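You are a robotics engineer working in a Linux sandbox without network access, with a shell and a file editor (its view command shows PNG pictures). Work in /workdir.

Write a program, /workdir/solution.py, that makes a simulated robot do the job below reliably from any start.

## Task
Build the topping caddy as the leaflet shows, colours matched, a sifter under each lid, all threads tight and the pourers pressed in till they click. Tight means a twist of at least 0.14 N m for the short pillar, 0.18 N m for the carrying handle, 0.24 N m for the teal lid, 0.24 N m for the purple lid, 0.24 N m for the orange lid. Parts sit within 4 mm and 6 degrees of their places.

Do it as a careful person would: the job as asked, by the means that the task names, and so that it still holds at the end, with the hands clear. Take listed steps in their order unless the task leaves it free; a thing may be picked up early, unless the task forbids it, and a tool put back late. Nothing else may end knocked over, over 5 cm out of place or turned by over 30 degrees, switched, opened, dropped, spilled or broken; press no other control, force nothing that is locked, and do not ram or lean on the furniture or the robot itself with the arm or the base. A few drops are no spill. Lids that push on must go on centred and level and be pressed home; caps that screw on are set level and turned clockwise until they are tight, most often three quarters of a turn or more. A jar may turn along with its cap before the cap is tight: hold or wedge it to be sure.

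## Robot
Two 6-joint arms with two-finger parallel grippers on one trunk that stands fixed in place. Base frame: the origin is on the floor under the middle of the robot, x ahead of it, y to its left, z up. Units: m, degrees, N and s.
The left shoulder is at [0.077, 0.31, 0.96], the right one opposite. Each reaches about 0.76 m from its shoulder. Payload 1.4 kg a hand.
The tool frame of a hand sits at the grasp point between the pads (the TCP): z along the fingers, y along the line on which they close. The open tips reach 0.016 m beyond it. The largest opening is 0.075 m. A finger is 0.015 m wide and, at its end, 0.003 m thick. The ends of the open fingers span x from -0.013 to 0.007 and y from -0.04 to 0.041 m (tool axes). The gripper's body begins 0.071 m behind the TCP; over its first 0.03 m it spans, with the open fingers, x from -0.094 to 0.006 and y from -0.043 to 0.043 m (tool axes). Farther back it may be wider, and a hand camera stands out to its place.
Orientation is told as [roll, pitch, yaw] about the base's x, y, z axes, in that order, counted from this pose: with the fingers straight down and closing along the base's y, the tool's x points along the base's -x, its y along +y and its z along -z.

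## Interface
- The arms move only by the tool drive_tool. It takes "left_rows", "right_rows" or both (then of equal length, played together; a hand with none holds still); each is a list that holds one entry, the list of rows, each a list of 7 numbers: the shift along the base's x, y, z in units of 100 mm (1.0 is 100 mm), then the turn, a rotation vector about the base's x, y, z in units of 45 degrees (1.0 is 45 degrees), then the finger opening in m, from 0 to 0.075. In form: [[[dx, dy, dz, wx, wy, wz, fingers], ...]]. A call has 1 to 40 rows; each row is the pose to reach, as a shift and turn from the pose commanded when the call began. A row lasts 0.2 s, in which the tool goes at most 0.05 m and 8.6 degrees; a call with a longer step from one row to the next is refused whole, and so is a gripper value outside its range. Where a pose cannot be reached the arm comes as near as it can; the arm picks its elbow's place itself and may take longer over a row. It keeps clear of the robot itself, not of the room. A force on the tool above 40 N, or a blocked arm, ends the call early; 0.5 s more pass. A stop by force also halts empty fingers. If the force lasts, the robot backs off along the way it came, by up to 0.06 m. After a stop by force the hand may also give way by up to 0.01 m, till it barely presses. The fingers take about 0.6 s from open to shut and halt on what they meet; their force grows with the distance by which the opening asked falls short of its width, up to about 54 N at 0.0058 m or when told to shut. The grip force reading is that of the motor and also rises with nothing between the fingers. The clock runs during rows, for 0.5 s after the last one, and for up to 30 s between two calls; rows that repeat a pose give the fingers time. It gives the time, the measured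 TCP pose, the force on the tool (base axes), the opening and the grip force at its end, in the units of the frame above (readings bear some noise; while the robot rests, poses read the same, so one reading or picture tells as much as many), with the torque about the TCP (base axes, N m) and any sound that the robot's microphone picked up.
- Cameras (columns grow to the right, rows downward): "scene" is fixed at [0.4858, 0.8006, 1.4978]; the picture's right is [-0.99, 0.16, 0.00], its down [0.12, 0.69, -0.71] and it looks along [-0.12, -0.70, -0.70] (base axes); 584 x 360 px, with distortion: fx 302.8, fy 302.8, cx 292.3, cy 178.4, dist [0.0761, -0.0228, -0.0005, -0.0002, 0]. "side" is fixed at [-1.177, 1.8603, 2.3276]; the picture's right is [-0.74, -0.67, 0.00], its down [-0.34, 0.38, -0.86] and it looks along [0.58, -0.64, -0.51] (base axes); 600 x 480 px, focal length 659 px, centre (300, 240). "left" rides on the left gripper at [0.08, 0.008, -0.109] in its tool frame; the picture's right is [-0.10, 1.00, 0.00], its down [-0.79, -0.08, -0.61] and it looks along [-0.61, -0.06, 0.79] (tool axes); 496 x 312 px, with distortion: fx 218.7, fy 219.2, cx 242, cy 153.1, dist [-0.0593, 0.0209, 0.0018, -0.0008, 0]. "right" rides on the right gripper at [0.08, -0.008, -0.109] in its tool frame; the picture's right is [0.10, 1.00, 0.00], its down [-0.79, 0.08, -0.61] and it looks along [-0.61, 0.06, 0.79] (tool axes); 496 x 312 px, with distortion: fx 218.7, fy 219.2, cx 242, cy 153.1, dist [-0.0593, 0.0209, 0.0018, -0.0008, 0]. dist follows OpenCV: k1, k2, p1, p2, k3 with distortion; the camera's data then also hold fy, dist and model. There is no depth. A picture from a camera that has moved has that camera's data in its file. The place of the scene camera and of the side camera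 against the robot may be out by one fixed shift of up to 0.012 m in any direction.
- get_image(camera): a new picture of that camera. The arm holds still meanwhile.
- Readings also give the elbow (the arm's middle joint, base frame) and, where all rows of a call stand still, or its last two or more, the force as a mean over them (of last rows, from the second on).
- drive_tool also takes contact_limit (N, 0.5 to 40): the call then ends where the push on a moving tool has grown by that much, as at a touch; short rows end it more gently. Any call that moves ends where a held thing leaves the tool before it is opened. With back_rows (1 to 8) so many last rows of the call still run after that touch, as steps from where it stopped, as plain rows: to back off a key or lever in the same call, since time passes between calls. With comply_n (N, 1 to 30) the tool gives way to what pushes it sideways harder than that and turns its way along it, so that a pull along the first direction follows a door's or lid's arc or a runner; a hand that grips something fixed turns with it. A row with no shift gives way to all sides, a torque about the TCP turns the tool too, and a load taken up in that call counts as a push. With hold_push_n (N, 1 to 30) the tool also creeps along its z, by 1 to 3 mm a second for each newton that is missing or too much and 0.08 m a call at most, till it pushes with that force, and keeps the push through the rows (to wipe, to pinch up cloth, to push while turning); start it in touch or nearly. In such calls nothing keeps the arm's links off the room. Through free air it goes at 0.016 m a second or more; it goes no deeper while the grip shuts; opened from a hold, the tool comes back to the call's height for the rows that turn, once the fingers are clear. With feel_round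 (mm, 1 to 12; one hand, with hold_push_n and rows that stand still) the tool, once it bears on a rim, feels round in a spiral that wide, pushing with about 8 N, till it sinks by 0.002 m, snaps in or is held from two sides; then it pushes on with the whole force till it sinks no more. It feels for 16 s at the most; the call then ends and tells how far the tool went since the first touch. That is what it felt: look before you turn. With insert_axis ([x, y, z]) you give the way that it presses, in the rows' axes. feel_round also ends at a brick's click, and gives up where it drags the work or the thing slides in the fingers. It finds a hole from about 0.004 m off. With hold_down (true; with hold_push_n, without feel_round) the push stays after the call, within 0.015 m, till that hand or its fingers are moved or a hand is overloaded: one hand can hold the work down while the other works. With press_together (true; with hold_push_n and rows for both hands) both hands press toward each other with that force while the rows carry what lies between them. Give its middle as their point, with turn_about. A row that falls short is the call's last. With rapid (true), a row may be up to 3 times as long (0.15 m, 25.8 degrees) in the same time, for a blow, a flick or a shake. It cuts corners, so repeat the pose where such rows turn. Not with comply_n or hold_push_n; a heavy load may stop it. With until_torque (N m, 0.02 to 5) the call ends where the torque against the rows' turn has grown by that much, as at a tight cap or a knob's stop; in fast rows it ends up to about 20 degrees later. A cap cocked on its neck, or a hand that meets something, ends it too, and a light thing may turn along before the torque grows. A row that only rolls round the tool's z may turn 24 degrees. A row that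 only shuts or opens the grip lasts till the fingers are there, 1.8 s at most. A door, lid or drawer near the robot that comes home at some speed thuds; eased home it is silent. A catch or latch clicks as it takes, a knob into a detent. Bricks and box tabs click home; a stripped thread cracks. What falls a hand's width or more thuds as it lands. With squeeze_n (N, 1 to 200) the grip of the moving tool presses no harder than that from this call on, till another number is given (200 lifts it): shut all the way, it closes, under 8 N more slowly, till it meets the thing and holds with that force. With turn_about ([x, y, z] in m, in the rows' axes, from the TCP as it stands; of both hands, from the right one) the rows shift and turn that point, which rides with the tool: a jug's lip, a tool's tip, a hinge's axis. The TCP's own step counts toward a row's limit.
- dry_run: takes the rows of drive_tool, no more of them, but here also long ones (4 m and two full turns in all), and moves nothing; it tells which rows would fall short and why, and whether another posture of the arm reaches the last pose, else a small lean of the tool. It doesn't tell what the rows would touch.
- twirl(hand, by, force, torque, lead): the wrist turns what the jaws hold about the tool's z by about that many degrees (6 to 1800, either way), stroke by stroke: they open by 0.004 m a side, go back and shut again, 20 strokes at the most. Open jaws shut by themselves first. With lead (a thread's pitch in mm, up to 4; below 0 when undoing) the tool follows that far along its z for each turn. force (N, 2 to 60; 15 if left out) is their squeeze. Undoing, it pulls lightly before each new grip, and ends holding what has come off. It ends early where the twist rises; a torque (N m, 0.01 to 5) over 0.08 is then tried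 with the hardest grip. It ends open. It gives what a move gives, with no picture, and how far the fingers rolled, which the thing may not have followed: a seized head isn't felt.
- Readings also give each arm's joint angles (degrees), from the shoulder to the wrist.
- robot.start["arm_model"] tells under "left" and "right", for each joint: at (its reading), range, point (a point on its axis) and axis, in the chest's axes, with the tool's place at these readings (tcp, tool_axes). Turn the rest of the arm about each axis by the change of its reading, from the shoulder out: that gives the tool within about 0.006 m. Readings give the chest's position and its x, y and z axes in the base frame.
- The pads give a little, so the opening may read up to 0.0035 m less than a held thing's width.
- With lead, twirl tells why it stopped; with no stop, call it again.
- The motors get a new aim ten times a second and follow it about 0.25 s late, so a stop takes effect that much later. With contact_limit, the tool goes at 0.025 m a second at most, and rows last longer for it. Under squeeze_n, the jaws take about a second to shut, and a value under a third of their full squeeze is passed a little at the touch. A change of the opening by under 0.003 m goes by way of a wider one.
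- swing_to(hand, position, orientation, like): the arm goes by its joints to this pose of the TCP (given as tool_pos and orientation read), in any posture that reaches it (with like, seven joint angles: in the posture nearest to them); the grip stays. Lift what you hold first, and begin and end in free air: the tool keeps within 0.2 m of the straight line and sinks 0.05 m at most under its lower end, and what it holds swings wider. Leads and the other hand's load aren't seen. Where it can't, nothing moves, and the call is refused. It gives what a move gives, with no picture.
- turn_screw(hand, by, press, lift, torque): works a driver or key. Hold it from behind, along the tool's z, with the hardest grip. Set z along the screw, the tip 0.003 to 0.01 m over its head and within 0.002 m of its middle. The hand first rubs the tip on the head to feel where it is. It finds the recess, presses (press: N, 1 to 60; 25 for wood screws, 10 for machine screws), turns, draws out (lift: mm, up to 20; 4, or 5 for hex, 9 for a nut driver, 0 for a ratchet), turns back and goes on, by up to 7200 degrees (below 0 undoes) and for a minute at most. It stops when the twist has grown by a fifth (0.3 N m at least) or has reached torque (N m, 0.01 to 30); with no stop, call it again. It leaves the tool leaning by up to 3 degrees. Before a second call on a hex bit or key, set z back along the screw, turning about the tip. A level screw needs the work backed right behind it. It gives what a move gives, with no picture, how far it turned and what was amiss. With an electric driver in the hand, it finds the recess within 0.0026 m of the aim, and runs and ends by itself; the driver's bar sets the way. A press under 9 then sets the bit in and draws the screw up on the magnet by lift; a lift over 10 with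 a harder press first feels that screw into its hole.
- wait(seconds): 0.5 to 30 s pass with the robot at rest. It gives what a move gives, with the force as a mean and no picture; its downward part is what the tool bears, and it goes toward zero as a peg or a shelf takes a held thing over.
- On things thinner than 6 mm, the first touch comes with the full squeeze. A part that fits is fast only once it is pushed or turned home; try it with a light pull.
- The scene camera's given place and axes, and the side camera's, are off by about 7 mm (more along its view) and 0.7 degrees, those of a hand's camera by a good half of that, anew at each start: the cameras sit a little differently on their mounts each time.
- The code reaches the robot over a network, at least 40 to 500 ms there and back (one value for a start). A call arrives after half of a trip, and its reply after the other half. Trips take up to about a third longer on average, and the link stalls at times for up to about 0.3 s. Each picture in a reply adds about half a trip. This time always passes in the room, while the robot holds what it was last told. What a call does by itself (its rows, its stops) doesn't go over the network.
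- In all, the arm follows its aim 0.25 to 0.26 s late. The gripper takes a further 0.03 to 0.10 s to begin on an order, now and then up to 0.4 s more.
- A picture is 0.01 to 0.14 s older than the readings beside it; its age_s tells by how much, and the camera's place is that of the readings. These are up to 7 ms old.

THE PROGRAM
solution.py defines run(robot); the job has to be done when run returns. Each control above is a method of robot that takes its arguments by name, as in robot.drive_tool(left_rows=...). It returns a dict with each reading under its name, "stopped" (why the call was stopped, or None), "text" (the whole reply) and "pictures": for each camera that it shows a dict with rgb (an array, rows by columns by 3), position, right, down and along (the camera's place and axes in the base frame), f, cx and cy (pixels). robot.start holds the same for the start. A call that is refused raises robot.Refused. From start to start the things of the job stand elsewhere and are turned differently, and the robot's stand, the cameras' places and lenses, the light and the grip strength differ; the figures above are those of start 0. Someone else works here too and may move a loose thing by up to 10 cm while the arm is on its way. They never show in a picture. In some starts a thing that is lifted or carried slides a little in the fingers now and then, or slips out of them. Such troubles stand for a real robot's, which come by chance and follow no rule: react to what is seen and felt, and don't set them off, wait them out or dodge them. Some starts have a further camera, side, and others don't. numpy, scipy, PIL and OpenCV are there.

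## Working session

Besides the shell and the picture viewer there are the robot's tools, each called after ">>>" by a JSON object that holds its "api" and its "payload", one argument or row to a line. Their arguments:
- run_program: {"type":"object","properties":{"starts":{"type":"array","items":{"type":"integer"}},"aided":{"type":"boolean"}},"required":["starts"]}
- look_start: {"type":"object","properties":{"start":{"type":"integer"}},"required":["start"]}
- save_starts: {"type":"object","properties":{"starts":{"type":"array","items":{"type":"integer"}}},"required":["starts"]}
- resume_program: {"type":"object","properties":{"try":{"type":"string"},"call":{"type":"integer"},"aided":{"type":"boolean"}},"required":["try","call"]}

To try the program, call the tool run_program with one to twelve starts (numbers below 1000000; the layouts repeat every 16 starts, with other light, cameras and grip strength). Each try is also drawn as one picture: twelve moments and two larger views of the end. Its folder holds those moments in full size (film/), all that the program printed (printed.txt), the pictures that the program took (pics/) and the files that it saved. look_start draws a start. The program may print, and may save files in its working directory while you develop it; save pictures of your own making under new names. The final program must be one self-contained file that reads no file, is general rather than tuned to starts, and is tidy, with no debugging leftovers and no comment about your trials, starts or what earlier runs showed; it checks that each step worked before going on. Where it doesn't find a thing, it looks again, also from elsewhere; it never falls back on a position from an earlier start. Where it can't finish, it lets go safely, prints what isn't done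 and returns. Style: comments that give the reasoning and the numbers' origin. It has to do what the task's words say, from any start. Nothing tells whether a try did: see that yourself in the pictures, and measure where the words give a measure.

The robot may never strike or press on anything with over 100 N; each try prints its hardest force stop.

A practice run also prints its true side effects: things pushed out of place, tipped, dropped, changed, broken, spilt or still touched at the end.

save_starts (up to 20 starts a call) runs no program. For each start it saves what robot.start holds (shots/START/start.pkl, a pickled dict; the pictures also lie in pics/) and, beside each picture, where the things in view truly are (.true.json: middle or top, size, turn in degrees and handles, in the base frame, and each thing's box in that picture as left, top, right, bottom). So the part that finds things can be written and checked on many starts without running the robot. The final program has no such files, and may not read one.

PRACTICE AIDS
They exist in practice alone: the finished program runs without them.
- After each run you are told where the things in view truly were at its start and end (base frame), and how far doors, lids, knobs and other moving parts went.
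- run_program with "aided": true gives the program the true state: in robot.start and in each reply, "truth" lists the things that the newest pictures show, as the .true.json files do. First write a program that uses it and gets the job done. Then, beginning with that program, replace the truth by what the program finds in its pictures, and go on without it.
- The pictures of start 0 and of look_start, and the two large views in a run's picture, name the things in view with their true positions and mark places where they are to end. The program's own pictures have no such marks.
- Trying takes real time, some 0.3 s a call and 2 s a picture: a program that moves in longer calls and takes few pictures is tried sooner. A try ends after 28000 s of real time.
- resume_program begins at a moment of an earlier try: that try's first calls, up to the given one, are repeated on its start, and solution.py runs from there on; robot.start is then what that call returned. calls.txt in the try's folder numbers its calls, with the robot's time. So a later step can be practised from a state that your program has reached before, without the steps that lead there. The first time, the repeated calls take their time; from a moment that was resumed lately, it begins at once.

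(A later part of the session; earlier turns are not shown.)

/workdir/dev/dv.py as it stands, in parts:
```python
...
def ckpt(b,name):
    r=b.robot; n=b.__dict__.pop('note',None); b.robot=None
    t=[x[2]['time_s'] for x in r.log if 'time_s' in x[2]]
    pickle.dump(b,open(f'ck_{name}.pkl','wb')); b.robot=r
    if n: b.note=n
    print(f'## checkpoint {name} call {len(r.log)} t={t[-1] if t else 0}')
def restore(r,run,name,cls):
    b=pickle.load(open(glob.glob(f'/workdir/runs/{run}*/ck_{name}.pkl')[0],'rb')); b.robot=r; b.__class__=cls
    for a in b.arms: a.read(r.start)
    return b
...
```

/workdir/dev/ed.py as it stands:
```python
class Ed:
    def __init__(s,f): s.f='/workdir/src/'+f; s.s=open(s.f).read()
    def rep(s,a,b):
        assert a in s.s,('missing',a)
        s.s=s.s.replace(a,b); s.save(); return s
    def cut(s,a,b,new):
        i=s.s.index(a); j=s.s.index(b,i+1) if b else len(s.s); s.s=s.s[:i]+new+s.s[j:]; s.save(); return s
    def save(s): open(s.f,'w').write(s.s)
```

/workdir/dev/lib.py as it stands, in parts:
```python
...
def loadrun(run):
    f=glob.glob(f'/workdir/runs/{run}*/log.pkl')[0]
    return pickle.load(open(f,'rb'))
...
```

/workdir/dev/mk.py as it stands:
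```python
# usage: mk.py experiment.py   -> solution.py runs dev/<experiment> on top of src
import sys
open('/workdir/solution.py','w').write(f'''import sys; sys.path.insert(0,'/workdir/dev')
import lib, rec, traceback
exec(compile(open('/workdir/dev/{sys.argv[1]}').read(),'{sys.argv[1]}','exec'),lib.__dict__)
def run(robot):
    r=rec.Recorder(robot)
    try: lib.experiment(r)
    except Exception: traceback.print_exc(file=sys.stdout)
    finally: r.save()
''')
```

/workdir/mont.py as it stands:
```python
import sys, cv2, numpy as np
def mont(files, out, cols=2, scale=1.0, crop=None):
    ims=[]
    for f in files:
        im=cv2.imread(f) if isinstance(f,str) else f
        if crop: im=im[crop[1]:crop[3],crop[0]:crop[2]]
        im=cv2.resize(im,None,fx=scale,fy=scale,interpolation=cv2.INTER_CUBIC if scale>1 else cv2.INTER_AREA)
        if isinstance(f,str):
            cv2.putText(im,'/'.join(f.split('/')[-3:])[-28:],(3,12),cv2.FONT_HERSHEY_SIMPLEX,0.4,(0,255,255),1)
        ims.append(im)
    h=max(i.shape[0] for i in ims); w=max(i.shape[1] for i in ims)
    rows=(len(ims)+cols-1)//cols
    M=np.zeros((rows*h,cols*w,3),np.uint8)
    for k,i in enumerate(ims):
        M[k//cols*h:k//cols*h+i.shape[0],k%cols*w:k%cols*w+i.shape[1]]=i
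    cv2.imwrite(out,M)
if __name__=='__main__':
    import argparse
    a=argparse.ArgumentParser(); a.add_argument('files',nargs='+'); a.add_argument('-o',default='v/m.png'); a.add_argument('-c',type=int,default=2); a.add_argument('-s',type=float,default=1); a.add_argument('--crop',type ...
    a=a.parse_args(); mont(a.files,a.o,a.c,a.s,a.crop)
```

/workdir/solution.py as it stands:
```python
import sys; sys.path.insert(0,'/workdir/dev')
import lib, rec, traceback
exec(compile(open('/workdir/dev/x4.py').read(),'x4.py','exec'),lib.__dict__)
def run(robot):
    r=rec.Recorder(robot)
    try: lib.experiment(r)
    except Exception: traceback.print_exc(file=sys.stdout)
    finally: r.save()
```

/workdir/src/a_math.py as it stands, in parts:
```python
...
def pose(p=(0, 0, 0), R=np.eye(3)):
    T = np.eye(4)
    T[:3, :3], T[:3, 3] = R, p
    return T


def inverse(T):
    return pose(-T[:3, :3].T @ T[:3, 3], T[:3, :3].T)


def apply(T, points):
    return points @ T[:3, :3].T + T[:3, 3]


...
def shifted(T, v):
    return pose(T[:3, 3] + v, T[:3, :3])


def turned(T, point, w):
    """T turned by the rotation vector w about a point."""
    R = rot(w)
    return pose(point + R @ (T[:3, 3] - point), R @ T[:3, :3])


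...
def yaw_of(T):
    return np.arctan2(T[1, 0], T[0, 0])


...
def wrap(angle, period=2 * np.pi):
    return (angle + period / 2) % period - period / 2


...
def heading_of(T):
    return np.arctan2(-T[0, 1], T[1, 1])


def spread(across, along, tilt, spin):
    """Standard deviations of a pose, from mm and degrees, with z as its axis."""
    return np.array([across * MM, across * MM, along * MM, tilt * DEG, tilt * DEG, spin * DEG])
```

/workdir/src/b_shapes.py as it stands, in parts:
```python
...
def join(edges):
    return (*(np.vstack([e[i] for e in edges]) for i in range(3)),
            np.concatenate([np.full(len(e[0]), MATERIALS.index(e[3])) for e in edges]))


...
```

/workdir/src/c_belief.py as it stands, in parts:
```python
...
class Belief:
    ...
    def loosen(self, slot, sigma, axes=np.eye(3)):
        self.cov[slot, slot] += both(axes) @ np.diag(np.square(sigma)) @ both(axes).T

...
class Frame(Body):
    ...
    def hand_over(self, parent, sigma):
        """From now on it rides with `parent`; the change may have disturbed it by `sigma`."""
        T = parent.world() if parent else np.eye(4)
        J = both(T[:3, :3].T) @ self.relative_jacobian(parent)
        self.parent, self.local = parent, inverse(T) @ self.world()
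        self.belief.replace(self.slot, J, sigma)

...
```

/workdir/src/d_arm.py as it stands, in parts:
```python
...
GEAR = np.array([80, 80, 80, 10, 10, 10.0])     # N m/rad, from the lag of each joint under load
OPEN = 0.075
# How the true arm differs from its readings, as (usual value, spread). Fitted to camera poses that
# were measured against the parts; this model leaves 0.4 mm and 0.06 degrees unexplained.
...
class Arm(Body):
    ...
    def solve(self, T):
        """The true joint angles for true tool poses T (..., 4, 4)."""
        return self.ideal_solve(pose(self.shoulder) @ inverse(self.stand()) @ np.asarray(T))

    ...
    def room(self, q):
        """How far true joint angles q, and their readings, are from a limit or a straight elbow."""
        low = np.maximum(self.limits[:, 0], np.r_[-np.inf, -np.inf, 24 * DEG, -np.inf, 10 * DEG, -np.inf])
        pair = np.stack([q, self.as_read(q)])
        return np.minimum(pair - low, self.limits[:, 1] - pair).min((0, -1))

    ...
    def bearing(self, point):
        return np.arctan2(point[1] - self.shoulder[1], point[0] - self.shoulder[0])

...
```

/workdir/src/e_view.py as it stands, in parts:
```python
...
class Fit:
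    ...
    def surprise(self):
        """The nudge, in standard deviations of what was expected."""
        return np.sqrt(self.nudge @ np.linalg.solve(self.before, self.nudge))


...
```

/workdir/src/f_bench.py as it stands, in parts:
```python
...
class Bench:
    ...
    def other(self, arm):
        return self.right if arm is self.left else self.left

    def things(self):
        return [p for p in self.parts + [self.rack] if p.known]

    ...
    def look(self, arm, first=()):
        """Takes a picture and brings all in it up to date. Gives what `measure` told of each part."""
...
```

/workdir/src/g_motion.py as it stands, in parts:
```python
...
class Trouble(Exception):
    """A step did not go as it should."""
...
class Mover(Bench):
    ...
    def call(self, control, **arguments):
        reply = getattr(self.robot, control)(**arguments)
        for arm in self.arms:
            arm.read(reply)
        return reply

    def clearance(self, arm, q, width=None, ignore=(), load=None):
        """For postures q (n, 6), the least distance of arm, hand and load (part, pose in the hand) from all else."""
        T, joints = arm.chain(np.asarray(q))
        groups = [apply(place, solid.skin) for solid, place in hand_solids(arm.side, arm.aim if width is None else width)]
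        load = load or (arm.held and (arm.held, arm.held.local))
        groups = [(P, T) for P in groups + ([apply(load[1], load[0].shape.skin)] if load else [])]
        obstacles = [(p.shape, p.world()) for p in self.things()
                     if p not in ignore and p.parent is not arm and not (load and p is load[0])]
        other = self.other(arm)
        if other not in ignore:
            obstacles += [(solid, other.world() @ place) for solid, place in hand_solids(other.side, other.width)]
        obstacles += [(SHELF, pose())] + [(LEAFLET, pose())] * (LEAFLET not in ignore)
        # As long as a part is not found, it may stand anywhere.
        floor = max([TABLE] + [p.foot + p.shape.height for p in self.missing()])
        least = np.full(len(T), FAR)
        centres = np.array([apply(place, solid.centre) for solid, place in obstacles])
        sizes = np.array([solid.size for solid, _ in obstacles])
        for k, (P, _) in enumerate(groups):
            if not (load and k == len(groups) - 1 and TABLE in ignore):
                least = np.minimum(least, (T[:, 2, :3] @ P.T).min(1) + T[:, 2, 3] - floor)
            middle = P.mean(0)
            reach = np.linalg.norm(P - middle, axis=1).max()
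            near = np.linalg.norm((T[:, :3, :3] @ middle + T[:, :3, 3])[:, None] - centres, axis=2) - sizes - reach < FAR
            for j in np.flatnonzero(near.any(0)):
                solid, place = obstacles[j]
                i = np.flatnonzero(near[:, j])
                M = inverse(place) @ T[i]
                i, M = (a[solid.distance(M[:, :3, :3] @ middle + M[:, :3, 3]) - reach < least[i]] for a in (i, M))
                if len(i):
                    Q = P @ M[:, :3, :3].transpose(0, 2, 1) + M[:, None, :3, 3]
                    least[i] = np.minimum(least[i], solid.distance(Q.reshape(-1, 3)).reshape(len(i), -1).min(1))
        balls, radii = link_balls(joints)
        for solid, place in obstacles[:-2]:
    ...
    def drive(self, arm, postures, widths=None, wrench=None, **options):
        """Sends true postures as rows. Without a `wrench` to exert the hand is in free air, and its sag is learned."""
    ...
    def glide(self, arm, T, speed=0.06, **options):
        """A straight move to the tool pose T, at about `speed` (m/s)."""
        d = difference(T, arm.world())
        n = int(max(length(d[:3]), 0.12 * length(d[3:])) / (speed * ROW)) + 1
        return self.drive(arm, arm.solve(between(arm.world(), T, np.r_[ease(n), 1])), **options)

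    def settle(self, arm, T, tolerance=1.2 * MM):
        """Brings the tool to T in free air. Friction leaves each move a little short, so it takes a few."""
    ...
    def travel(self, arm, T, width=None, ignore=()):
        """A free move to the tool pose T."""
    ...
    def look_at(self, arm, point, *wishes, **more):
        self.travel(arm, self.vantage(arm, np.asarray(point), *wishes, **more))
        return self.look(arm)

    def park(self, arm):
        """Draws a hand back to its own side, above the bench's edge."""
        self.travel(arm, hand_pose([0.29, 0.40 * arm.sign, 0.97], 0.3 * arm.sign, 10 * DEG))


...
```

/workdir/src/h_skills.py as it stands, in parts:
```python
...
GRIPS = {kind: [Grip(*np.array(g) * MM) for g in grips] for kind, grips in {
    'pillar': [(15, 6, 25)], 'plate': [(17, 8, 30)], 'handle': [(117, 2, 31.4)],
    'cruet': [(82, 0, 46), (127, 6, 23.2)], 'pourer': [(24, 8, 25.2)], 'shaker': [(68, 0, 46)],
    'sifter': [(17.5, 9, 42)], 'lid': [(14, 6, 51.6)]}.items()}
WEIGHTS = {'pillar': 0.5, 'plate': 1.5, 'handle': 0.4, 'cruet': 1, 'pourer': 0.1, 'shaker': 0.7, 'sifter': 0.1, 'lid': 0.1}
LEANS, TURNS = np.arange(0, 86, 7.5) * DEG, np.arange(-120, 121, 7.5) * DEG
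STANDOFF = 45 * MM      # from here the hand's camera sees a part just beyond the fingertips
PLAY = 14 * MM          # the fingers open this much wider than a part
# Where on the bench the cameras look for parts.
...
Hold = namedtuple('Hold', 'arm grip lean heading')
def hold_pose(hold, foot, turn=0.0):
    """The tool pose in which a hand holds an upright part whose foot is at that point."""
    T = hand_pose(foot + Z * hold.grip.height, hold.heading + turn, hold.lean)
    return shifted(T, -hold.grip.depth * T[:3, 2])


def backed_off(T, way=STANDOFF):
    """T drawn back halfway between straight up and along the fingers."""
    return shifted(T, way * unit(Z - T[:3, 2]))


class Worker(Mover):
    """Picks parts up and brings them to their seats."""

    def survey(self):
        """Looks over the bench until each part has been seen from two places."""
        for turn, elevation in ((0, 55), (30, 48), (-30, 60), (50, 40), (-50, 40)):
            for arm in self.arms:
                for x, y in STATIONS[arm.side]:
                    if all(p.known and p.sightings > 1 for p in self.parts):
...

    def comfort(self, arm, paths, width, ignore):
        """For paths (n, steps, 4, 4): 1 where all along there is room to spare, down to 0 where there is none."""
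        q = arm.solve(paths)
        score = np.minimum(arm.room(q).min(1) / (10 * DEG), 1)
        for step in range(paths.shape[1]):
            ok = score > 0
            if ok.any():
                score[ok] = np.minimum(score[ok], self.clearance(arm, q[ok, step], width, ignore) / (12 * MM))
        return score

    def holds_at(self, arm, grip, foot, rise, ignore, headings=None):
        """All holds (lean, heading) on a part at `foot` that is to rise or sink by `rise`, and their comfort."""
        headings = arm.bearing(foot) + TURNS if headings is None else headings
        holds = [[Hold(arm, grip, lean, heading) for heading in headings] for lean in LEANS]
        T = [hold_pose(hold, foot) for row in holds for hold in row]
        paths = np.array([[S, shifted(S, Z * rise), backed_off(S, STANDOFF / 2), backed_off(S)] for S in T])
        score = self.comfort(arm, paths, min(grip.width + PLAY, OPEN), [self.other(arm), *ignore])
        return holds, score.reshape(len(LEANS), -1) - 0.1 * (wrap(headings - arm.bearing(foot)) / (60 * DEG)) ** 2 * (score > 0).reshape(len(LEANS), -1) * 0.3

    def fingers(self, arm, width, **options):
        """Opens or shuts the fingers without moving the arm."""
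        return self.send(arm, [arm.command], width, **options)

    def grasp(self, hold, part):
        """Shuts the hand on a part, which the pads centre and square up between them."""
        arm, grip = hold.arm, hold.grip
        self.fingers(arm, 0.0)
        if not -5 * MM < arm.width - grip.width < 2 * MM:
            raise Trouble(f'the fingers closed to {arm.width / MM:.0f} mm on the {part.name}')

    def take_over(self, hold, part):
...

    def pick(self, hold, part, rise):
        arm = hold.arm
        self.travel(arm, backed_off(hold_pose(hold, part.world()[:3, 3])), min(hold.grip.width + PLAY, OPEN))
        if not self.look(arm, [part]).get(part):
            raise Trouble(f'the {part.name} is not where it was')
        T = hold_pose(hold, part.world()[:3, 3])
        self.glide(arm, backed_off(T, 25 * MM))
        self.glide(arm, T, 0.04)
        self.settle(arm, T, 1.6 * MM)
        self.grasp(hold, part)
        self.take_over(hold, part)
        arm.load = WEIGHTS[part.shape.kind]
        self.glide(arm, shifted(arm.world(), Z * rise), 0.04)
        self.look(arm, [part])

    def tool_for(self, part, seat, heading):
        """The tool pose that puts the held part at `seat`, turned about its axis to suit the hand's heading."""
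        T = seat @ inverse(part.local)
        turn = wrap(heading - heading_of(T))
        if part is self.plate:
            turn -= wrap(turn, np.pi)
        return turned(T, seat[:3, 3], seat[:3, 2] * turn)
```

```bash
cd /workdir/dev; cat > e1.py <<'E'
from ed import Ed
Ed('d_arm.py').rep("np.r_[-np.inf, -np.inf, 24 * DEG,","np.r_[-np.inf, -np.inf, STRAIGHT,").rep("OPEN = 0.075\n","""STRAIGHT = 34 * DEG     # with the elbow straighter than this, the hand strays from its readings by up to 15 mm
OPEN = 0.075
""")
f=Ed('h_skills.py')
f.cut("    def holds_at(","    def fingers(",'''    def holds_at(self, arm, grip, foot, rise, ignore):
        """The comfort of each hold (lean, turn) on a part at `foot` that is to rise or sink by `rise`."""
        T = [hold_pose(Hold(arm, grip, lean, arm.bearing(foot) + turn), foot) for lean in LEANS for turn in TURNS]
        paths = np.array([[S, shifted(S, Z * rise), backed_off(S, STANDOFF / 2), backed_off(S)] for S in T])
        score = self.comfort(arm, paths, opening(grip), [self.other(arm), *ignore]).reshape(len(LEANS), -1)
        return score - (score > 0) * 0.03 * (TURNS / (60 * DEG)) ** 2

    def plan(self, part, seat):
        """The best holds, for taking a part and for setting it on its seat. Both have the same lean."""
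        best, foot, goal = (0, None, None), part.world()[:3, 3], seat.world()[:3, 3]
        for arm, grip in product(self.arms, GRIPS[part.shape.kind]):
            take = self.holds_at(arm, grip, foot, LIFT, [part])
            if take.max() <= 0:
                continue
            give = self.holds_at(arm, grip, goal, seat.entry + HOVER, [part])
            for i, lean in enumerate(LEANS):
                pairs, runs = np.minimum(take[i][:, None], give[i]), strokes(give[i])
                turn = arm.bearing(goal) + TURNS - (arm.bearing(foot) + TURNS)[:, None]
                if part is self.plate:      # it has to arrive with its holes over the pockets
                    pairs[np.abs(wrap(turn + yaw_of(part.world()) - yaw_of(seat.world()), np.pi)) > 4 * DEG] = 0
                if seat.torque:
                    pairs = pairs * np.minimum(runs / (90 * DEG), 1) ** 0.5
                a, b = np.unravel_index(pairs.argmax(), pairs.shape)
                score = pairs[a, b] * (1 - 0.15 * ((lean - 25 * DEG) / (55 * DEG)) ** 2)
                if score > best[0]:
                    best = (score, Hold(arm, grip, lean, arm.bearing(foot) + TURNS[a]),
                            Hold(arm, grip, lean, arm.bearing(goal) + TURNS[b]))
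        if not best[0]:
            raise Trouble(f'neither arm can take the {part.name} to its place')
        self.note('plan', part, *best)  # DEV
        return best[1:]

''')
f.rep('''class Worker(Mover):''','''def opening(grip):
    return min(grip.width + PLAY, OPEN)


def strokes(comfort):
    """For each of TURNS, how far the hand can go on clockwise from there."""
    runs = np.zeros(len(TURNS))
    for i in range(1, len(TURNS)):
        runs[i] = (runs[i - 1] + TURNS[i] - TURNS[i - 1]) * (min(comfort[i - 1], comfort[i]) > 0.3)
    return runs


class Seat(namedtuple('Seat', 'parent at entry torque')):
    """Where a part's foot belongs on its parent. `entry` above that, the two are just clear of each other."""

    def world(self, above=0.0):
        return self.parent.world() @ pose(self.at + Z * above)

    def offset(self, part):
        """The part's foot in the seat's frame."""
        return apply(inverse(self.world()), part.world()[:3, 3])


class Worker(Mover):''')
f.rep("PLAY = 14 * MM ","LIFT, HOVER = 30 * MM, 15 * MM      # a part is raised by this much, and brought this high over its entry\nPLAY = 14 * MM ")
f.rep("min(hold.grip.width + PLAY, OPEN)","opening(hold.grip)").rep("def pick(self, hold, part, rise):","def pick(self, hold, part):").rep("shifted(arm.world(), Z * rise), 0.04)","shifted(arm.world(), Z * LIFT), 0.04)")
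f.rep("'pillar': 0.5","'pillar': 0.3")
f.s+='''
    def bring(self, hold, part, seat):
        """Carries the held part to just above its seat, and lines it up there with both cameras."""
        arm, watcher = hold.arm, self.other(hold.arm)
        self.travel(arm, self.tool_for(part, seat.world(seat.entry + HOVER), hold.heading))
        self.belief.loosen(part.slot, np.r_[1 * MM, 0, 1 * MM, 0, 1.5 * DEG, 0])
        self.look(arm, [part])
        self.look_at(watcher, seat.world(seat.entry + HOVER)[:3, 3], 0.2, -20 * DEG * watcher.sign, 30 * DEG, ignore=[part])
        self.glide(arm, self.tool_for(part, seat.world(seat.entry + 5 * MM), hold.heading), 0.03)
        for camera in (arm, watcher):
            self.look(camera, [part])
        self.settle(arm, self.tool_for(part, seat.world(seat.entry + 4 * MM), hold.heading))

    def lower(self, hold, part, seat, to):
        """Lets the held part down along its seat's axis. Gives how high over the seat it ends."""
        self.glide(hold.arm, self.tool_for(part, seat.world(to), hold.heading), 0.025, wrench=np.zeros(6))
        return seat.offset(part)[2]

    def let_go(self, hold, part, parent):
        arm = hold.arm
        arm.load = 0.0
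        self.glide(arm, arm.world(), wrench=np.zeros(6))
        part.hand_over(parent, spread(0.7, 0.7, 1, 2))
        arm.held = None
        self.fingers(arm, opening(hold.grip))

    def wind(self, arm, axis, angle, speed, wrench, **options):
        """Turns the hand about the upright through the point `axis`, at `speed` (rad/s)."""
        n = int(abs(angle) / (speed * ROW)) + 1
        poses = [turned(arm.world(), axis, Z * angle * t) for t in np.r_[np.arange(1, n + 1) / n, 1, 1]]
        return self.drive(arm, arm.solve(poses), wrench=wrench, **options)
'''
f.save()
E
python3 e1.py
cat >> dv.py <<'E'
def verbose(b,parts):
    def note(what,*a):
        if what=='measure' and a[1] in parts and a[2].shown: f=a[2]; print('    see',a[0].camera.parent.side[0],a[1].name,'%d/%d'%(f.matched,f.shown),'s %.1f'%f.surprise(),(f.nudge/U).round(1))
        if what=='plan': print('plan',a[0].name,'%.2f'%a[1],a[2].arm.side,'h %.0f lean %.0f head %.0f -> %.0f'%(a[2].grip.height/MM,a[2].lean/DEG,a[2].heading/DEG,a[3].heading/DEG))
    b.note=note
def last(b): return [x[2] for x in b.robot.log if 'time_s' in x[2]][-1]
def tr(b,name):
    t=[t for t in b.robot.latest if t['name']==name]
    return '%s %s %s'%((np.array(t[0]['centre'])*1e3).round().astype(int),t[0]['yaw'],t[0]['tilt']) if t else '?'
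def st(b,arm,label='',*names):
    r=last(b)
    extra=[l for l in r['text'].split('\n') if l.split(':')[0].split('_')[0] not in('left','right','time','chest position','chest axes') and 'joints allow' not in l]
    print(' ',label,'z %.1f h %.1f'%((arm.world()[2,3]-TABLE)/MM,heading_of(arm.world())/DEG),'F',r[arm.side+'_wrist_force'],r[arm.side+'_ft_torque'],'w',r[arm.side+'_grip_width'],r[arm.side+'_gripper_force'],*[tr(b,n) for n in names],r['stopped'] or '',extra or '')
E
cat > x3.py <<'E'
def experiment(r):
    b=restore(r,'009_start0','survey',Worker)
    part=b.pillar; verbose(b,[part])
    seat=Seat(b.base,Z*23*MM,11*MM,.14)
    take,give=b.plan(part,seat); arm=take.arm
    b.pick(take,part); b.bring(give,part,seat); print('offset',seat.offset(part)/MM,tr(b,'short pillar'))
    print(b.lower(give,part,seat,0)/MM); st(b,arm,'down','short pillar')
    b.park(b.other(arm)); ckpt(b,'down')
    for k in range(16):
        rep=b.wind(arm,part.world()[:3,3],-90*DEG,20*DEG,np.r_[0,0,-1.5,0,0,0],until_torque=.12)
        st(b,arm,f'stroke{k}','short pillar','caddy base')
        if rep['stopped']: break
        b.let_go(give,part,b.base)
        b.wind(arm,part.world()[:3,3],give.heading-heading_of(arm.world()),40*DEG,None)
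        b.settle(arm,hold_pose(give,seat.world(seat.offset(part)[2])[:3,3]),2*MM)
        b.grasp(give,part); b.take_over(give,part)
    ckpt(b,'tight')
    b.call('wait',seconds=.5); st(b,arm,'wait','short pillar','caddy base')
E
python3 mk.py x3.py
```

```text
(no output)
```

>>> {"api": "resume_program", "payload": {
  "try": "009_start0",
  "call": 36,
  "aided": true
}}

```text
start 0: the program ran to its end; ended at 81 s after 0 calls; force stops 0; side effects: none; picture: runs/013_start0/film.png
truly, at the start (base frame, m): caddy base middle [0.478, 0.062, 0.757], turned -89.0 degrees; guard plate middle [0.588, 0.402, 0.751], turned -92.0 degrees; green cruet middle [0.737, -0.113, 0.807], turned -141.0 degrees; red cruet middle [0.732, -0.255, 0.807], turned -139.0 degrees; yellow cruet middle [0.621, -0.153, 0.807], turned -144.0 degrees; teal shaker middle [0.45, 0.37, 0.784], turned -65.0 degrees; sifter insert middle [0.342, 0.268, 0.749], turned -85.0 degrees; purple shaker middle [0.449, 0.497, 0.784], turned -83.0 degrees; sifter insert middle [0.349, 0.351, 0.749], turned -70.0 degrees; orange shaker middle [0.423, 0.251, 0.784], turned -62.0 degrees; sifter insert middle [0.371, 0.483, 0.749], turned -46.0 degrees; short pillar middle [0.449, -0.102, 0.768], turned -113.0 degrees; carrying handle middle [0.535, -0.32, 0.813], turned -90.0 degrees; green pourer middle [0.535, -0.26, 0.776], turned -90.0 degrees; red pourer middle [0.535, -0.14, 0.776], turned -90.0 degrees; yellow pourer middle [0.535, -0.2, 0.776], turned -90.0 degrees
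truly, at the end (base frame, m): caddy base middle [0.478, 0.062, 0.757], turned -89.0 degrees; guard plate middle [0.588, 0.402, 0.751], turned -92.0 degrees; green cruet middle [0.737, -0.113, 0.807], turned -141.0 degrees; red cruet middle [0.732, -0.255, 0.807], turned -139.0 degrees; yellow cruet middle [0.621, -0.153, 0.807], turned -144.0 degrees; teal shaker middle [0.45, 0.37, 0.784], turned -65.0 degrees; sifter insert middle [0.342, 0.268, 0.749], turned -85.0 degrees; purple shaker middle [0.449, 0.497, 0.784], turned -83.0 degrees; sifter insert middle [0.349, 0.351, 0.749], turned -70.0 degrees; orange shaker middle [0.423, 0.251, 0.784], turned -62.0 degrees; sifter insert middle [0.371, 0.483, 0.749], turned -46.0 degrees; short pillar middle [0.449, -0.102, 0.768], turned -113.0 degrees; carrying handle middle [0.535, -0.32, 0.813], turned -90.0 degrees; green pourer middle [0.535, -0.26, 0.776], turned -90.0 degrees; red pourer middle [0.535, -0.14, 0.776], turned -90.0 degrees; yellow pourer middle [0.535, -0.2, 0.776], turned -90.0 degrees
Traceback (most recent call last):
  File "solution.py", line 6, in run
    try: lib.experiment(r)
         ~~~~~~~~~~~~~~^^^
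  File "x3.py", line 5, in experiment
    im=cv2.resize(pic['rgb'][...,::-1],None,fx=scale,fy=scale,interpolation=cv2.INTER_CUBIC)
              ^^^^^^^^^^^^^^^^^
  File "/workdir/src/h_skills.py", line 114, in plan
    raise Trouble(f'neither arm can take the {part.name} to its place')
lib.Trouble: neither arm can take the pillar to its place
```

```bash
cd /workdir; cat runs/013_start0/printed.txt | cut -c1-250 | head -50
```

```text
Traceback (most recent call last):
  File "solution.py", line 6, in run
    try: lib.experiment(r)
         ~~~~~~~~~~~~~~^^^
  File "x3.py", line 5, in experiment
    im=cv2.resize(pic['rgb'][...,::-1],None,fx=scale,fy=scale,interpolation=cv2.INTER_CUBIC)
              ^^^^^^^^^^^^^^^^^
  File "/workdir/src/h_skills.py", line 114, in plan
    raise Trouble(f'neither arm can take the {part.name} to its place')
lib.Trouble: neither arm can take the pillar to its place
```

```bash
cd /workdir/dev; cat > p1.py <<'E'
from lib import *
st,log=loadrun('010_start0')
class F: start=st
b=restore(F(),'009_start0','survey',Worker); part=b.pillar; seat=Seat(b.base,Z*23*MM,11*MM,.14)
def show(S):
    for l,row in zip(LEANS,S): print('%3.0f'%(l/DEG),''.join('.' if v<=0 else str(min(9,int(v*10))) for v in row))
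g=GRIPS['pillar'][0]
show(b.holds_at(b.right,g,part.world()[:3,3],LIFT,[part])); show(b.holds_at(b.right,g,seat.world()[:3,3],.026,[part]))
h=Hold(b.right,g,30*DEG,b.right.bearing(part.world()[:3,3])); q=b.right.solve(hold_pose(h,part.world()[:3,3]))[None]
print(q/DEG)
for p in b.things(): 
    c=b.clearance(b.right,q,opening(g),[x for x in b.things() if x is not p]+[b.left])
    print(p.name,c/MM,end='; ')
E
python3 p1.py
```

```text
  0 022333333333333333333333333333220
  7 .2222222223333333333333222222222.
 15 .1111222222222222222222222221111.
 22 ..11111112222222222222221111111..
 30 ..111111111122222222211111111.0..
 38 ...1111111111222222211111111.0...
 45 .....11111222222.....221111......
 52 .................................
 60 .................................
 68 .................................
 75 .................................
 82 .................................
  0 .................................
  7 .................................
 15 .................................
 22 ............222222220............
 30 .........222222222222222.........
 38 ........22222222222222222........
 45 .......222222222222222222........
 52 .......2222222222222222222.......
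 60 .................................
 68 .................................
 75 .................................
 82 .................................
[[ 25.248  39.161 108.971   2.459  88.995  -1.34 ]]
base [2.515]; plate [2.515]; yellow cruet [2.515]; red cruet [2.515]; green cruet [2.515]; orange shaker [2.515]; purple shaker [2.515]; teal shaker [2.515]; handle [2.515]; orange lid [2.515]; purple lid [2.515]; teal lid [2.515]; yellow pourer [2.515]; red pourer [2.515]; green pourer [2.515]; sifter 1 [2.515]; sifter 2 [2.515]; sifter 3 [2.515]; pillar [2.515]; rack [2.515]; 
```

```bash
cd /workdir/dev; cat > e1.py <<'E'
from ed import Ed
f=Ed('g_motion.py')
f.rep('''    def clearance(self, arm, q, width=None, ignore=(), load=None):
        """For postures q (n, 6), the least distance of arm, hand and load (part, pose in the hand) from all else."""
''','''    def clearance(self, arm, q, width=None, ignore=(), support=None):
        """For postures q (n, 6), the least distance of arm, hand and load from all else.
        The fingertips may come close to `support`, on which the part that they are to hold stands."""
''')
f.cut("        load = load or (arm.held","        other = self.other(arm)\n        if other not in ignore:\n            obstacles +=",'''        tips = (0, len(FINGER_HULLS)) if support else ()
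        if arm.held:
            groups.append(apply(arm.held.local, arm.held.shape.skin))
        things = [p for p in self.things() if p not in ignore and p.parent is not arm]
        obstacles = [(p.shape, p.world()) for p in things]
''')
f.rep('''        for k, (P, _) in enumerate(groups):
            if not (load and k == len(groups) - 1 and TABLE in ignore):
''','''        for k, P in enumerate(groups):
            if k not in tips:
''')
f.rep('''            for j in np.flatnonzero(near.any(0)):
''','''            if k in tips and support in things:
                near[:, things.index(support)] = False
            for j in np.flatnonzero(near.any(0)):
''')
f=Ed('h_skills.py')
f.rep("def comfort(self, arm, paths, width, ignore):","def comfort(self, arm, paths, width, ignore, support):").rep("self.clearance(arm, q[ok, step], width, ignore)","self.clearance(arm, q[ok, step], width, ignore, support)")
f.rep("def holds_at(self, arm, grip, foot, rise, ignore):","def holds_at(self, arm, grip, part, foot, rise, support):").rep("[self.other(arm), *ignore])","[self.other(arm), part], support)")
f.rep("self.holds_at(arm, grip, foot, LIFT, [part])","self.holds_at(arm, grip, part, foot, LIFT, self.rack)").rep("self.holds_at(arm, grip, goal, seat.entry + HOVER, [part])","self.holds_at(arm, grip, part, goal, seat.entry + HOVER, seat.parent)")
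f.rep("'pillar': [(15, 6, 25)]","'pillar': [(19, 7, 24.5)]")
E
python3 e1.py; cat >> dv.py <<'E'
def show(*Ss):
    for i,l in enumerate(LEANS): print('%3.0f'%(l/DEG),*[''.join('.' if v<=0 else str(min(9,int(v*10))) for v in S[i]) for S in Ss])
E
cat > p1.py <<'E'
from lib import *
import time
st_,log=loadrun('010_start0')
class F: start=st_
b=restore(F(),'009_start0','survey',Worker); part=b.pillar; seat=Seat(b.base,Z*23*MM,11*MM,.14); verbose(b,[])
g=GRIPS['pillar'][0]
show(b.holds_at(b.right,g,part,part.world()[:3,3],LIFT,b.rack),b.holds_at(b.right,g,part,seat.world()[:3,3],.026,b.base))
t=time.time(); b.plan(part,seat); print(time.time()-t)
E
python3 p1.py
```

```text
  0 089997989998999999999999999999880 .................................
  7 .5999999999999999999999999999994. .................................
 15 .1999999999999999999999999999981. .................................
 22 ..59999999999999999999999999994.. ............14678763.............
 30 ..199999999999999999999999992.0.. .........799999999999993.........
 38 ...4999999999999999999999994.1... ........99999999999999995........
 45 .....69888999994....0999992...... .......699999999999999999........
 52 .............00.................. .......9999999993627999771.......
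 60 ................................. .......333333333....333111.......
 68 ................................. .................................
 75 ................................. .................................
 82 ................................. .................................
plan pillar 1.00 left h 19 lean 22 head -46 -> -30
0.6571476459503174
```

>>> {"api": "resume_program", "payload": {
  "try": "009_start0",
  "call": 36,
  "aided": true
}}

```text
start 0: the program ran to its end; ended at 126 s after 20 calls; force stops 0; side effects: cd post is still touched; picture: runs/014_start0/film.png
truly, at the start (base frame, m): caddy base middle [0.478, 0.062, 0.757], turned -89.0 degrees; guard plate middle [0.588, 0.402, 0.751], turned -92.0 degrees; green cruet middle [0.737, -0.113, 0.807], turned -141.0 degrees; red cruet middle [0.732, -0.255, 0.807], turned -139.0 degrees; yellow cruet middle [0.621, -0.153, 0.807], turned -144.0 degrees; teal shaker middle [0.45, 0.37, 0.784], turned -65.0 degrees; sifter insert middle [0.342, 0.268, 0.749], turned -85.0 degrees; purple shaker middle [0.449, 0.497, 0.784], turned -83.0 degrees; sifter insert middle [0.349, 0.351, 0.749], turned -70.0 degrees; orange shaker middle [0.423, 0.251, 0.784], turned -62.0 degrees; sifter insert middle [0.371, 0.483, 0.749], turned -46.0 degrees; short pillar middle [0.449, -0.102, 0.768], turned -113.0 degrees; carrying handle middle [0.535, -0.32, 0.813], turned -90.0 degrees; green pourer middle [0.535, -0.26, 0.776], turned -90.0 degrees; red pourer middle [0.535, -0.14, 0.776], turned -90.0 degrees; yellow pourer middle [0.535, -0.2, 0.776], turned -90.0 degrees
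truly, at the end (base frame, m): caddy base middle [0.478, 0.062, 0.757], turned -89.0 degrees; guard plate middle [0.588, 0.402, 0.751], turned -92.0 degrees; green cruet middle [0.737, -0.113, 0.807], turned -141.0 degrees; red cruet middle [0.732, -0.255, 0.807], turned -139.0 degrees; yellow cruet middle [0.621, -0.153, 0.807], turned -144.0 degrees; teal shaker middle [0.45, 0.37, 0.784], turned -65.0 degrees; sifter insert middle [0.342, 0.268, 0.749], turned -85.0 degrees; purple shaker middle [0.449, 0.497, 0.784], turned -83.0 degrees; sifter insert middle [0.349, 0.351, 0.749], turned -70.0 degrees; orange shaker middle [0.423, 0.251, 0.784], turned -62.0 degrees; sifter insert middle [0.371, 0.483, 0.749], turned -46.0 degrees; short pillar middle [0.478, 0.062, 0.796], turned -160.0 degrees; carrying handle middle [0.535, -0.32, 0.813], turned -90.0 degrees; green pourer middle [0.535, -0.26, 0.776], turned -90.0 degrees; red pourer middle [0.535, -0.14, 0.776], turned -90.0 degrees; yellow pourer middle [0.535, -0.2, 0.776], turned -90.0 degrees
plan pillar 1.00 left h 19 lean 22 head -46 -> -30
    see l pillar 67/79 s 0.8 [-0.1  0.1  0.1 -0.   0.1  0.4]
    see l pillar 52/63 s 2.0 [ 0.1  0.2 -0.5  0.1 -0.1  3.8]
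    see l pillar 32/64 s 1.9 [-1.1  0.5 -0.3  1.2  2.1  0.3]
    see r pillar 16/17 s 1.0 [ 0.7 -0.5 -0.7 -0.1 -0.2  0.2]
    see l pillar 28/64 s 1.7 [-0.4  0.1  0.1  0.8  1.4  0.2]
    see r pillar 16/18 s 2.2 [-0.2  0.2  0.8 -0.2 -0.4  0.2]
offset [-0.319  0.936 14.952] [478  62 807] -91.0 1
4.234743751384773
  down z 53.3 h -30.0 F [-0.5, 1.3, 2.1] [-0.16, -0.07, -0.02] w 0.0221 54.6 [478  62 797] -90.0 0  
## checkpoint down call 18 t=116.0
  stroke0 z 53.9 h -100.5 F [0.2, -0.2, -0.1] [-0.1, -0.18, -0.06] w 0.0221 54.1 [478  62 796] -160.0 0 [478  62 757] -89.0 0 stopped in row 19 (left hand): the torque grew by the amount asked; the commanded pose is now the measured one ['stopped in row 19 (left hand): the torque grew by the amount asked; the commanded pose is now the measured one']
## checkpoint tight call 19 t=124.4
  wait z 53.6 h -100.5 F [0.5, 0.3, 1.2] [0.02, -0.13, -0.04] w 0.0221 53.9 [478  62 796] -160.0 0 [478  62 757] -89.0 0
```

```bash
cd /workdir; cat runs/014_start0/printed.txt | cut -c1-250 | head -14
```

```text
plan pillar 1.00 left h 19 lean 22 head -46 -> -30
    see l pillar 67/79 s 0.8 [-0.1  0.1  0.1 -0.   0.1  0.4]
    see l pillar 52/63 s 2.0 [ 0.1  0.2 -0.5  0.1 -0.1  3.8]
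    see l pillar 32/64 s 1.9 [-1.1  0.5 -0.3  1.2  2.1  0.3]
    see r pillar 16/17 s 1.0 [ 0.7 -0.5 -0.7 -0.1 -0.2  0.2]
    see l pillar 28/64 s 1.7 [-0.4  0.1  0.1  0.8  1.4  0.2]
    see r pillar 16/18 s 2.2 [-0.2  0.2  0.8 -0.2 -0.4  0.2]
offset [-0.319  0.936 14.952] [478  62 807] -91.0 1
4.234743751384773
  down z 53.3 h -30.0 F [-0.5, 1.3, 2.1] [-0.16, -0.07, -0.02] w 0.0221 54.6 [478  62 797] -90.0 0  
## checkpoint down call 18 t=116.0
  stroke0 z 53.9 h -100.5 F [0.2, -0.2, -0.1] [-0.1, -0.18, -0.06] w 0.0221 54.1 [478  62 796] -160.0 0 [478  62 757] -89.0 0 stopped in row 19 (left hand): the torque grew by the amount asked; the commanded pose is now the measured one ['stopped in 
## checkpoint tight call 19 t=124.4
  wait z 53.6 h -100.5 F [0.5, 0.3, 1.2] [0.02, -0.13, -0.04] w 0.0221 53.9 [478  62 796] -160.0 0 [478  62 757] -89.0 0  
```

```bash
cd /workdir/dev; tail -4 ../runs/014_start0/calls.txt; cat > x3.py <<'E'
def experiment(r):
    b=restore(r,'014_start0','down',Worker)
    part=b.pillar; seat=Seat(b.base,Z*23*MM,11*MM,.14); arm=b.left
    give=Hold(arm,GRIPS['pillar'][0],30*DEG,15*DEG); axis=part.world()[:3,3]; total=0
    for k in range(14):
        b.let_go(give,part,b.base)
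        b.glide(arm,hold_pose(give,seat.world(seat.offset(part)[2])[:3,3]))
        b.settle(arm,hold_pose(give,seat.world(seat.offset(part)[2])[:3,3]),2*MM)
        b.grasp(give,part); b.take_over(give,part); out=[]
        for i in range(6):
            rep=b.wind(arm,part.world()[:3,3],-15*DEG,20*DEG,np.r_[0,0,-1.5,0,0,0],until_torque=.3); total+=15
            out.append(rep['left_ft_torque'][2])
            if rep['stopped']: break
        print(out,end=''); st(b,arm,f'{total}','short pillar','caddy base')
        if rep['stopped']: break
    ckpt(b,'tight')
    T=arm.world(); axis=part.world()[:3,3]
    for a in (0,1,2,3,4,6,8,10,14,20):
        b.drive(arm,arm.solve([turned(T,axis,-Z*a*DEG)]*4),wrench=np.zeros(6)); b.call('wait',seconds=.5); st(b,arm,f'+{a}','short pillar','caddy base')
E
python3 mk.py x3.py
```

```text
53 111.8 s drive_tool
54 116.0 s drive_tool
55 124.4 s drive_tool
56 125.8 s wait
```

>>> {"api": "resume_program", "payload": {
  "try": "014_start0",
  "call": 54,
  "aided": true
}}

```text
start 0: the program ran to its end; ended at 438 s after 161 calls; force stops 0; side effects: cd post is still touched; picture: runs/015_start0/film.png
truly, at the start (base frame, m): caddy base middle [0.478, 0.062, 0.757], turned -89.0 degrees; guard plate middle [0.588, 0.402, 0.751], turned -92.0 degrees; green cruet middle [0.737, -0.113, 0.807], turned -141.0 degrees; red cruet middle [0.732, -0.255, 0.807], turned -139.0 degrees; yellow cruet middle [0.621, -0.153, 0.807], turned -144.0 degrees; teal shaker middle [0.45, 0.37, 0.784], turned -65.0 degrees; sifter insert middle [0.342, 0.268, 0.749], turned -85.0 degrees; purple shaker middle [0.449, 0.497, 0.784], turned -83.0 degrees; sifter insert middle [0.349, 0.351, 0.749], turned -70.0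 degrees; orange shaker middle [0.423, 0.251, 0.784], turned -62.0 degrees; sifter insert middle [0.371, 0.483, 0.749], turned -46.0 degrees; short pillar middle [0.449, -0.102, 0.768], turned -113.0 degrees; carrying handle middle [0.535, -0.32, 0.813], turned -90.0 degrees; green pourer middle [0.535, -0.26, 0.776], turned -90.0 degrees; red pourer middle [0.535, -0.14, 0.776], turned -90.0 degrees; yellow pourer middle [0.535, -0.2, 0.776], turned -90.0 degrees
truly, at the end (base frame, m): caddy base middle [0.477, 0.062, 0.757], turned -89.0 degrees; guard plate middle [0.588, 0.402, 0.751], turned -92.0 degrees; green cruet middle [0.737, -0.113, 0.807], turned -141.0 degrees; red cruet middle [0.732, -0.255, 0.807], turned -139.0 degrees; yellow cruet middle [0.621, -0.153, 0.807], turned -144.0 degrees; teal shaker middle [0.45, 0.37, 0.784], turned -65.0 degrees; sifter insert middle [0.342, 0.268, 0.749], turned -85.0 degrees; purple shaker middle [0.449, 0.497, 0.784], turned -83.0 degrees; sifter insert middle [0.349, 0.351, 0.749], turned -70.0 degrees; orange shaker middle [0.423, 0.251, 0.784], turned -62.0 degrees; sifter insert middle [0.371, 0.483, 0.749], turned -46.0 degrees; short pillar middle [0.477, 0.062, 0.793], turned 59.0 degrees; carrying handle middle [0.535, -0.32, 0.813], turned -90.0 degrees; green pourer middle [0.535, -0.26, 0.776], turned -90.0 degrees; red pourer middle [0.535, -0.14, 0.776], turned -90.0 degrees; yellow pourer middle [0.535, -0.2, 0.776], turned -90.0 degrees
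[477  62 757] -89.0 0  
[0.03, 0.05, 0.06, 0.07, 0.05, 0.05]  630 z 49.6 h -74.3 F [-3.1, 1.1, 2.5] [-0.12, -0.3, 0.05] w 0.0221 54.0 [477  62 795] -13.0 0 [477  62 757] -89.0 0  
[0.03, 0.04, 0.04, -0.02, 0.03, 0.04]  720 z 49.7 h -74.1 F [-2.6, 0.4, 0.8] [-0.06, -0.11, 0.04] w 0.0252 53.7 [477  62 795] -102.0 0 [477  62 757] -89.0 0  
[0.04, 0.08, 0.05, 0.01, 0.06, 0.03]  810 z 51.1 h -74.7 F [-2.5, 0.6, 1.4] [0.01, -0.18, 0.03] w 0.022 54.2 [477  62 794] 166.0 0 [477  62 757] -89.0 0  
[0.04, 0.06, 0.06, 0.04, 0.02, 0.04]  900 z 49.7 h -74.5 F [-2.5, 0.1, 2.0] [0.09, 0.01, 0.04] w 0.0251 54.3 [477  62 794] 77.0 0 [478  62 757] -89.0 0  
[0.05, 0.06, 0.03, 0.04, 0.01, -0.02]  990 z 49.2 h -74.3 F [-2.7, 0.0, 2.0] [-0.09, -0.2, -0.02] w 0.0221 54.0 [477  62 794] -13.0 0 [477  62 757] -89.0 0  
[-0.01, 0.05, 0.05, 0.05, 0.0, 0.04]  1080 z 49.1 h -74.0 F [-1.1, 0.2, 2.0] [-0.02, -0.1, 0.04] w 0.0252 53.6 [477  62 794] -102.0 0 [477  62 757] -89.0 0  
[0.04, 0.06, 0.05, 0.03, 0.04, 0.02]  1170 z 48.8 h -73.0 F [-0.9, 0.0, 2.2] [-0.02, -0.06, 0.02] w 0.0221 53.9 [477  62 793] 169.0 0 [477  62 757] -90.0 0  
[-0.01, 0.07, 0.04, 0.03, 0.04, 0.09]  1260 z 47.8 h -74.6 F [0.6, -0.4, 3.9] [-0.03, -0.03, 0.09] w 0.0252 54.3 [477  62 793] 79.0 0 [477  62 757] -89.0 0  
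## checkpoint tight call 141 t=407.3
  +0 z 48.2 h -74.6 F [-2.3, 1.2, -0.2] [-0.03, -0.22, 0.01] w 0.0252 54.2 [477  62 793] 79.0 0 [477  62 757] -89.0 0  
  +1 z 48.5 h -75.4 F [-1.1, -0.8, 0.8] [0.07, 0.01, 0.01] w 0.0252 54.2 [477  62 793] 78.0 0 [477  62 757] -89.0 0  
  +2 z 48.5 h -76.6 F [0.3, 0.1, 1.2] [0.06, -0.08, -0.03] w 0.0252 54.5 [477  62 793] 77.0 0 [477  62 757] -89.0 0  
  +3 z 48.5 h -77.5 F [-2.0, 0.3, 0.7] [0.06, 0.12, 0.01] w 0.0252 54.4 [477  62 793] 76.0 0 [477  62 757] -89.0 0  
  +4 z 48.3 h -78.6 F [-1.6, 0.5, 1.6] [0.02, -0.19, 0.03] w 0.0252 54.3 [477  62 793] 75.0 0 [477  62 757] -89.0 0  
  +6 z 48.4 h -80.5 F [-1.6, 0.1, 1.0] [0.07, 0.07, 0.01] w 0.0252 54.3 [477  62 793] 73.0 0 [477  62 757] -89.0 0  
  +8 z 48.5 h -82.2 F [-1.1, -0.1, 0.5] [0.06, 0.02, 0.06] w 0.0252 54.5 [477  62 793] 71.0 0 [477  62 757] -89.0 0  
  +10 z 48.5 h -84.2 F [-0.7, 0.6, 1.3] [-0.01, 0.01, 0.05] w 0.0252 54.0 [477  62 793] 69.0 0 [477  62 757] -89.0 0  
  +14 z 48.5 h -88.5 F [-1.8, 0.4, 0.2] [0.01, -0.03, 0.06] w 0.0252 53.9 [477  62 793] 65.0 0 [477  62 757] -89.0 0  
  +20 z 48.3 h -94.8 F [-2.0, 0.1, 0.6] [0.05, -0.03, 0.04] w 0.0252 54.2 [477  62 793] 59.0 0 [477  62 757] -89.0 0
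```

```bash
cd /workdir/dev; cat > x3.py <<'E'
def experiment(r):
    b=restore(r,'015_start0','tight',Worker)
    part=b.pillar; seat=Seat(b.base,Z*23*MM,11*MM,.14); arm=b.left
    give=Hold(arm,GRIPS['pillar'][0],30*DEG,15*DEG); axis=part.world()[:3,3]; total=1260
    for k in range(14):
        b.let_go(give,part,b.base)
        b.glide(arm,hold_pose(give,seat.world(seat.offset(part)[2])[:3,3]),.12)
        b.grasp(give,part); b.take_over(give,part); h=heading_of(arm.world())
        rep=b.wind(arm,part.world()[:3,3],-100*DEG,10*DEG,np.r_[0,0,-1.5,0,0,0],until_torque=.16); total+=(h-heading_of(arm.world()))/DEG
        st(b,arm,'%.0f'%total,'short pillar','caddy base')
        if rep['stopped']: break
    ckpt(b,'tight')
    T=arm.world(); axis=part.world()[:3,3]
    for a in (0,1,2,3,4,6,8,10,14,20,30):
        b.drive(arm,arm.solve([turned(T,axis,-Z*a*DEG)]*4),wrench=np.zeros(6)); st(b,arm,f'+{a}','short pillar','caddy base')
E
python3 mk.py x3.py
```

```text
(no output)
```

>>> {"api": "resume_program", "payload": {
  "try": "015_start0",
  "call": 195,
  "aided": true
}}

```text
start 0: the program ran to its end; ended at 471 s after 22 calls; force stops 0; side effects: cd post is still touched; picture: runs/016_start0/film.png
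truly, at the start (base frame, m): caddy base middle [0.478, 0.062, 0.757], turned -89.0 degrees; guard plate middle [0.588, 0.402, 0.751], turned -92.0 degrees; green cruet middle [0.737, -0.113, 0.807], turned -141.0 degrees; red cruet middle [0.732, -0.255, 0.807], turned -139.0 degrees; yellow cruet middle [0.621, -0.153, 0.807], turned -144.0 degrees; teal shaker middle [0.45, 0.37, 0.784], turned -65.0 degrees; sifter insert middle [0.342, 0.268, 0.749], turned -85.0 degrees; purple shaker middle [0.449, 0.497, 0.784], turned -83.0 degrees; sifter insert middle [0.349, 0.351, 0.749], turned -70.0 degrees; orange shaker middle [0.423, 0.251, 0.784], turned -62.0 degrees; sifter insert middle [0.371, 0.483, 0.749], turned -46.0 degrees; short pillar middle [0.449, -0.102, 0.768], turned -113.0 degrees; carrying handle middle [0.535, -0.32, 0.813], turned -90.0 degrees; green pourer middle [0.535, -0.26, 0.776], turned -90.0 degrees; red pourer middle [0.535, -0.14, 0.776], turned -90.0 degrees; yellow pourer middle [0.535, -0.2, 0.776], turned -90.0 degrees
truly, at the end (base frame, m): caddy base middle [0.479, 0.066, 0.757], turned -96.0 degrees; guard plate middle [0.588, 0.402, 0.751], turned -92.0 degrees; green cruet middle [0.737, -0.113, 0.807], turned -141.0 degrees; red cruet middle [0.732, -0.255, 0.807], turned -139.0 degrees; yellow cruet middle [0.621, -0.153, 0.807], turned -144.0 degrees; teal shaker middle [0.45, 0.37, 0.784], turned -65.0 degrees; sifter insert middle [0.342, 0.268, 0.749], turned -85.0 degrees; purple shaker middle [0.449, 0.497, 0.784], turned -83.0 degrees; sifter insert middle [0.349, 0.351, 0.749], turned -70.0 degrees; orange shaker middle [0.423, 0.251, 0.784], turned -62.0 degrees; sifter insert middle [0.371, 0.483,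 0.749], turned -46.0 degrees; short pillar middle [0.479, 0.066, 0.793], turned -97.0 degrees; carrying handle middle [0.535, -0.32, 0.813], turned -90.0 degrees; green pourer middle [0.535, -0.26, 0.776], turned -90.0 degrees; red pourer middle [0.535, -0.14, 0.776], turned -90.0 degrees; yellow pourer middle [0.535, -0.2, 0.776], turned -90.0 degrees
  1360 z 47.8 h -85.5 F [-1.8, 0.5, 0.9] [-0.1, -0.25, 0.03] w 0.0223 53.9 [477  62 793] -24.0 0 [477  62 757] -90.0 0  
  1407 z 48.0 h -31.4 F [-0.2, 0.0, 1.1] [0.01, -0.1, 0.02] w 0.0244 54.2 [477  62 793] -75.0 0 [477  62 757] -90.0 0 stopped in row 25 (left hand): the torque grew by the amount asked; the commanded pose is now the measured one ['stopped in row 25 (left hand): the torque grew by the amount asked; the commanded pose is now the measured one']
## checkpoint tight call 11 t=451.7
  +0 z 48.0 h -31.4 F [-0.8, 0.8, 1.0] [0.07, -0.01, 0.04] w 0.0244 54.2 [477  62 793] -75.0 0 [477  62 757] -90.0 0  
  +1 z 48.0 h -31.7 F [-2.3, 1.0, 0.6] [0.03, -0.13, 0.2] w 0.0244 54.0 [477  62 793] -75.0 0 [477  62 757] -90.0 0  
  +2 z 47.8 h -32.7 F [-2.2, 0.1, 0.0] [0.07, -0.07, 0.17] w 0.0244 54.4 [477  62 793] -76.0 0 [477  62 757] -90.0 0  
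  +3 z 47.7 h -33.5 F [-1.1, -0.1, 0.3] [0.06, -0.02, 0.19] w 0.0244 54.0 [477  62 793] -77.0 0 [477  62 757] -90.0 0  
  +4 z 47.6 h -34.6 F [-0.5, -0.6, 0.6] [0.12, -0.1, 0.18] w 0.0244 53.9 [477  62 793] -78.0 0 [477  62 757] -90.0 0  
  +6 z 47.7 h -36.6 F [-0.2, 0.3, 0.1] [0.05, -0.04, 0.19] w 0.0244 54.3 [477  62 793] -80.0 0 [477  62 757] -90.0 0  
  +8 z 47.8 h -38.2 F [-1.7, 0.0, 0.0] [-0.02, 0.02, 0.27] w 0.0244 53.9 [477  62 793] -82.0 0 [477  62 757] -90.0 0  
  +10 z 47.9 h -40.4 F [-1.1, -0.6, 1.4] [0.1, -0.09, 0.27] w 0.0243 54.0 [477  62 793] -84.0 0 [477  62 757] -90.0 0  
  +14 z 47.9 h -44.2 F [0.3, -1.2, 1.3] [0.12, 0.04, 0.28] w 0.0243 54.1 [477  62 793] -88.0 0 [477  62 757] -90.0 0  
  +20 z 47.7 h -49.2 F [-1.2, -1.1, 0.9] [0.07, -0.04, 0.41] w 0.0244 54.3 [478  63 793] -92.0 0 [478  63 757] -91.0 0  
  +30 z 47.7 h -58.3 F [-2.3, -0.1, 0.6] [0.05, 0.03, 0.52] w 0.0251 54.2 [479  66 793] -97.0 0 [479  66 757] -96.0 0
```

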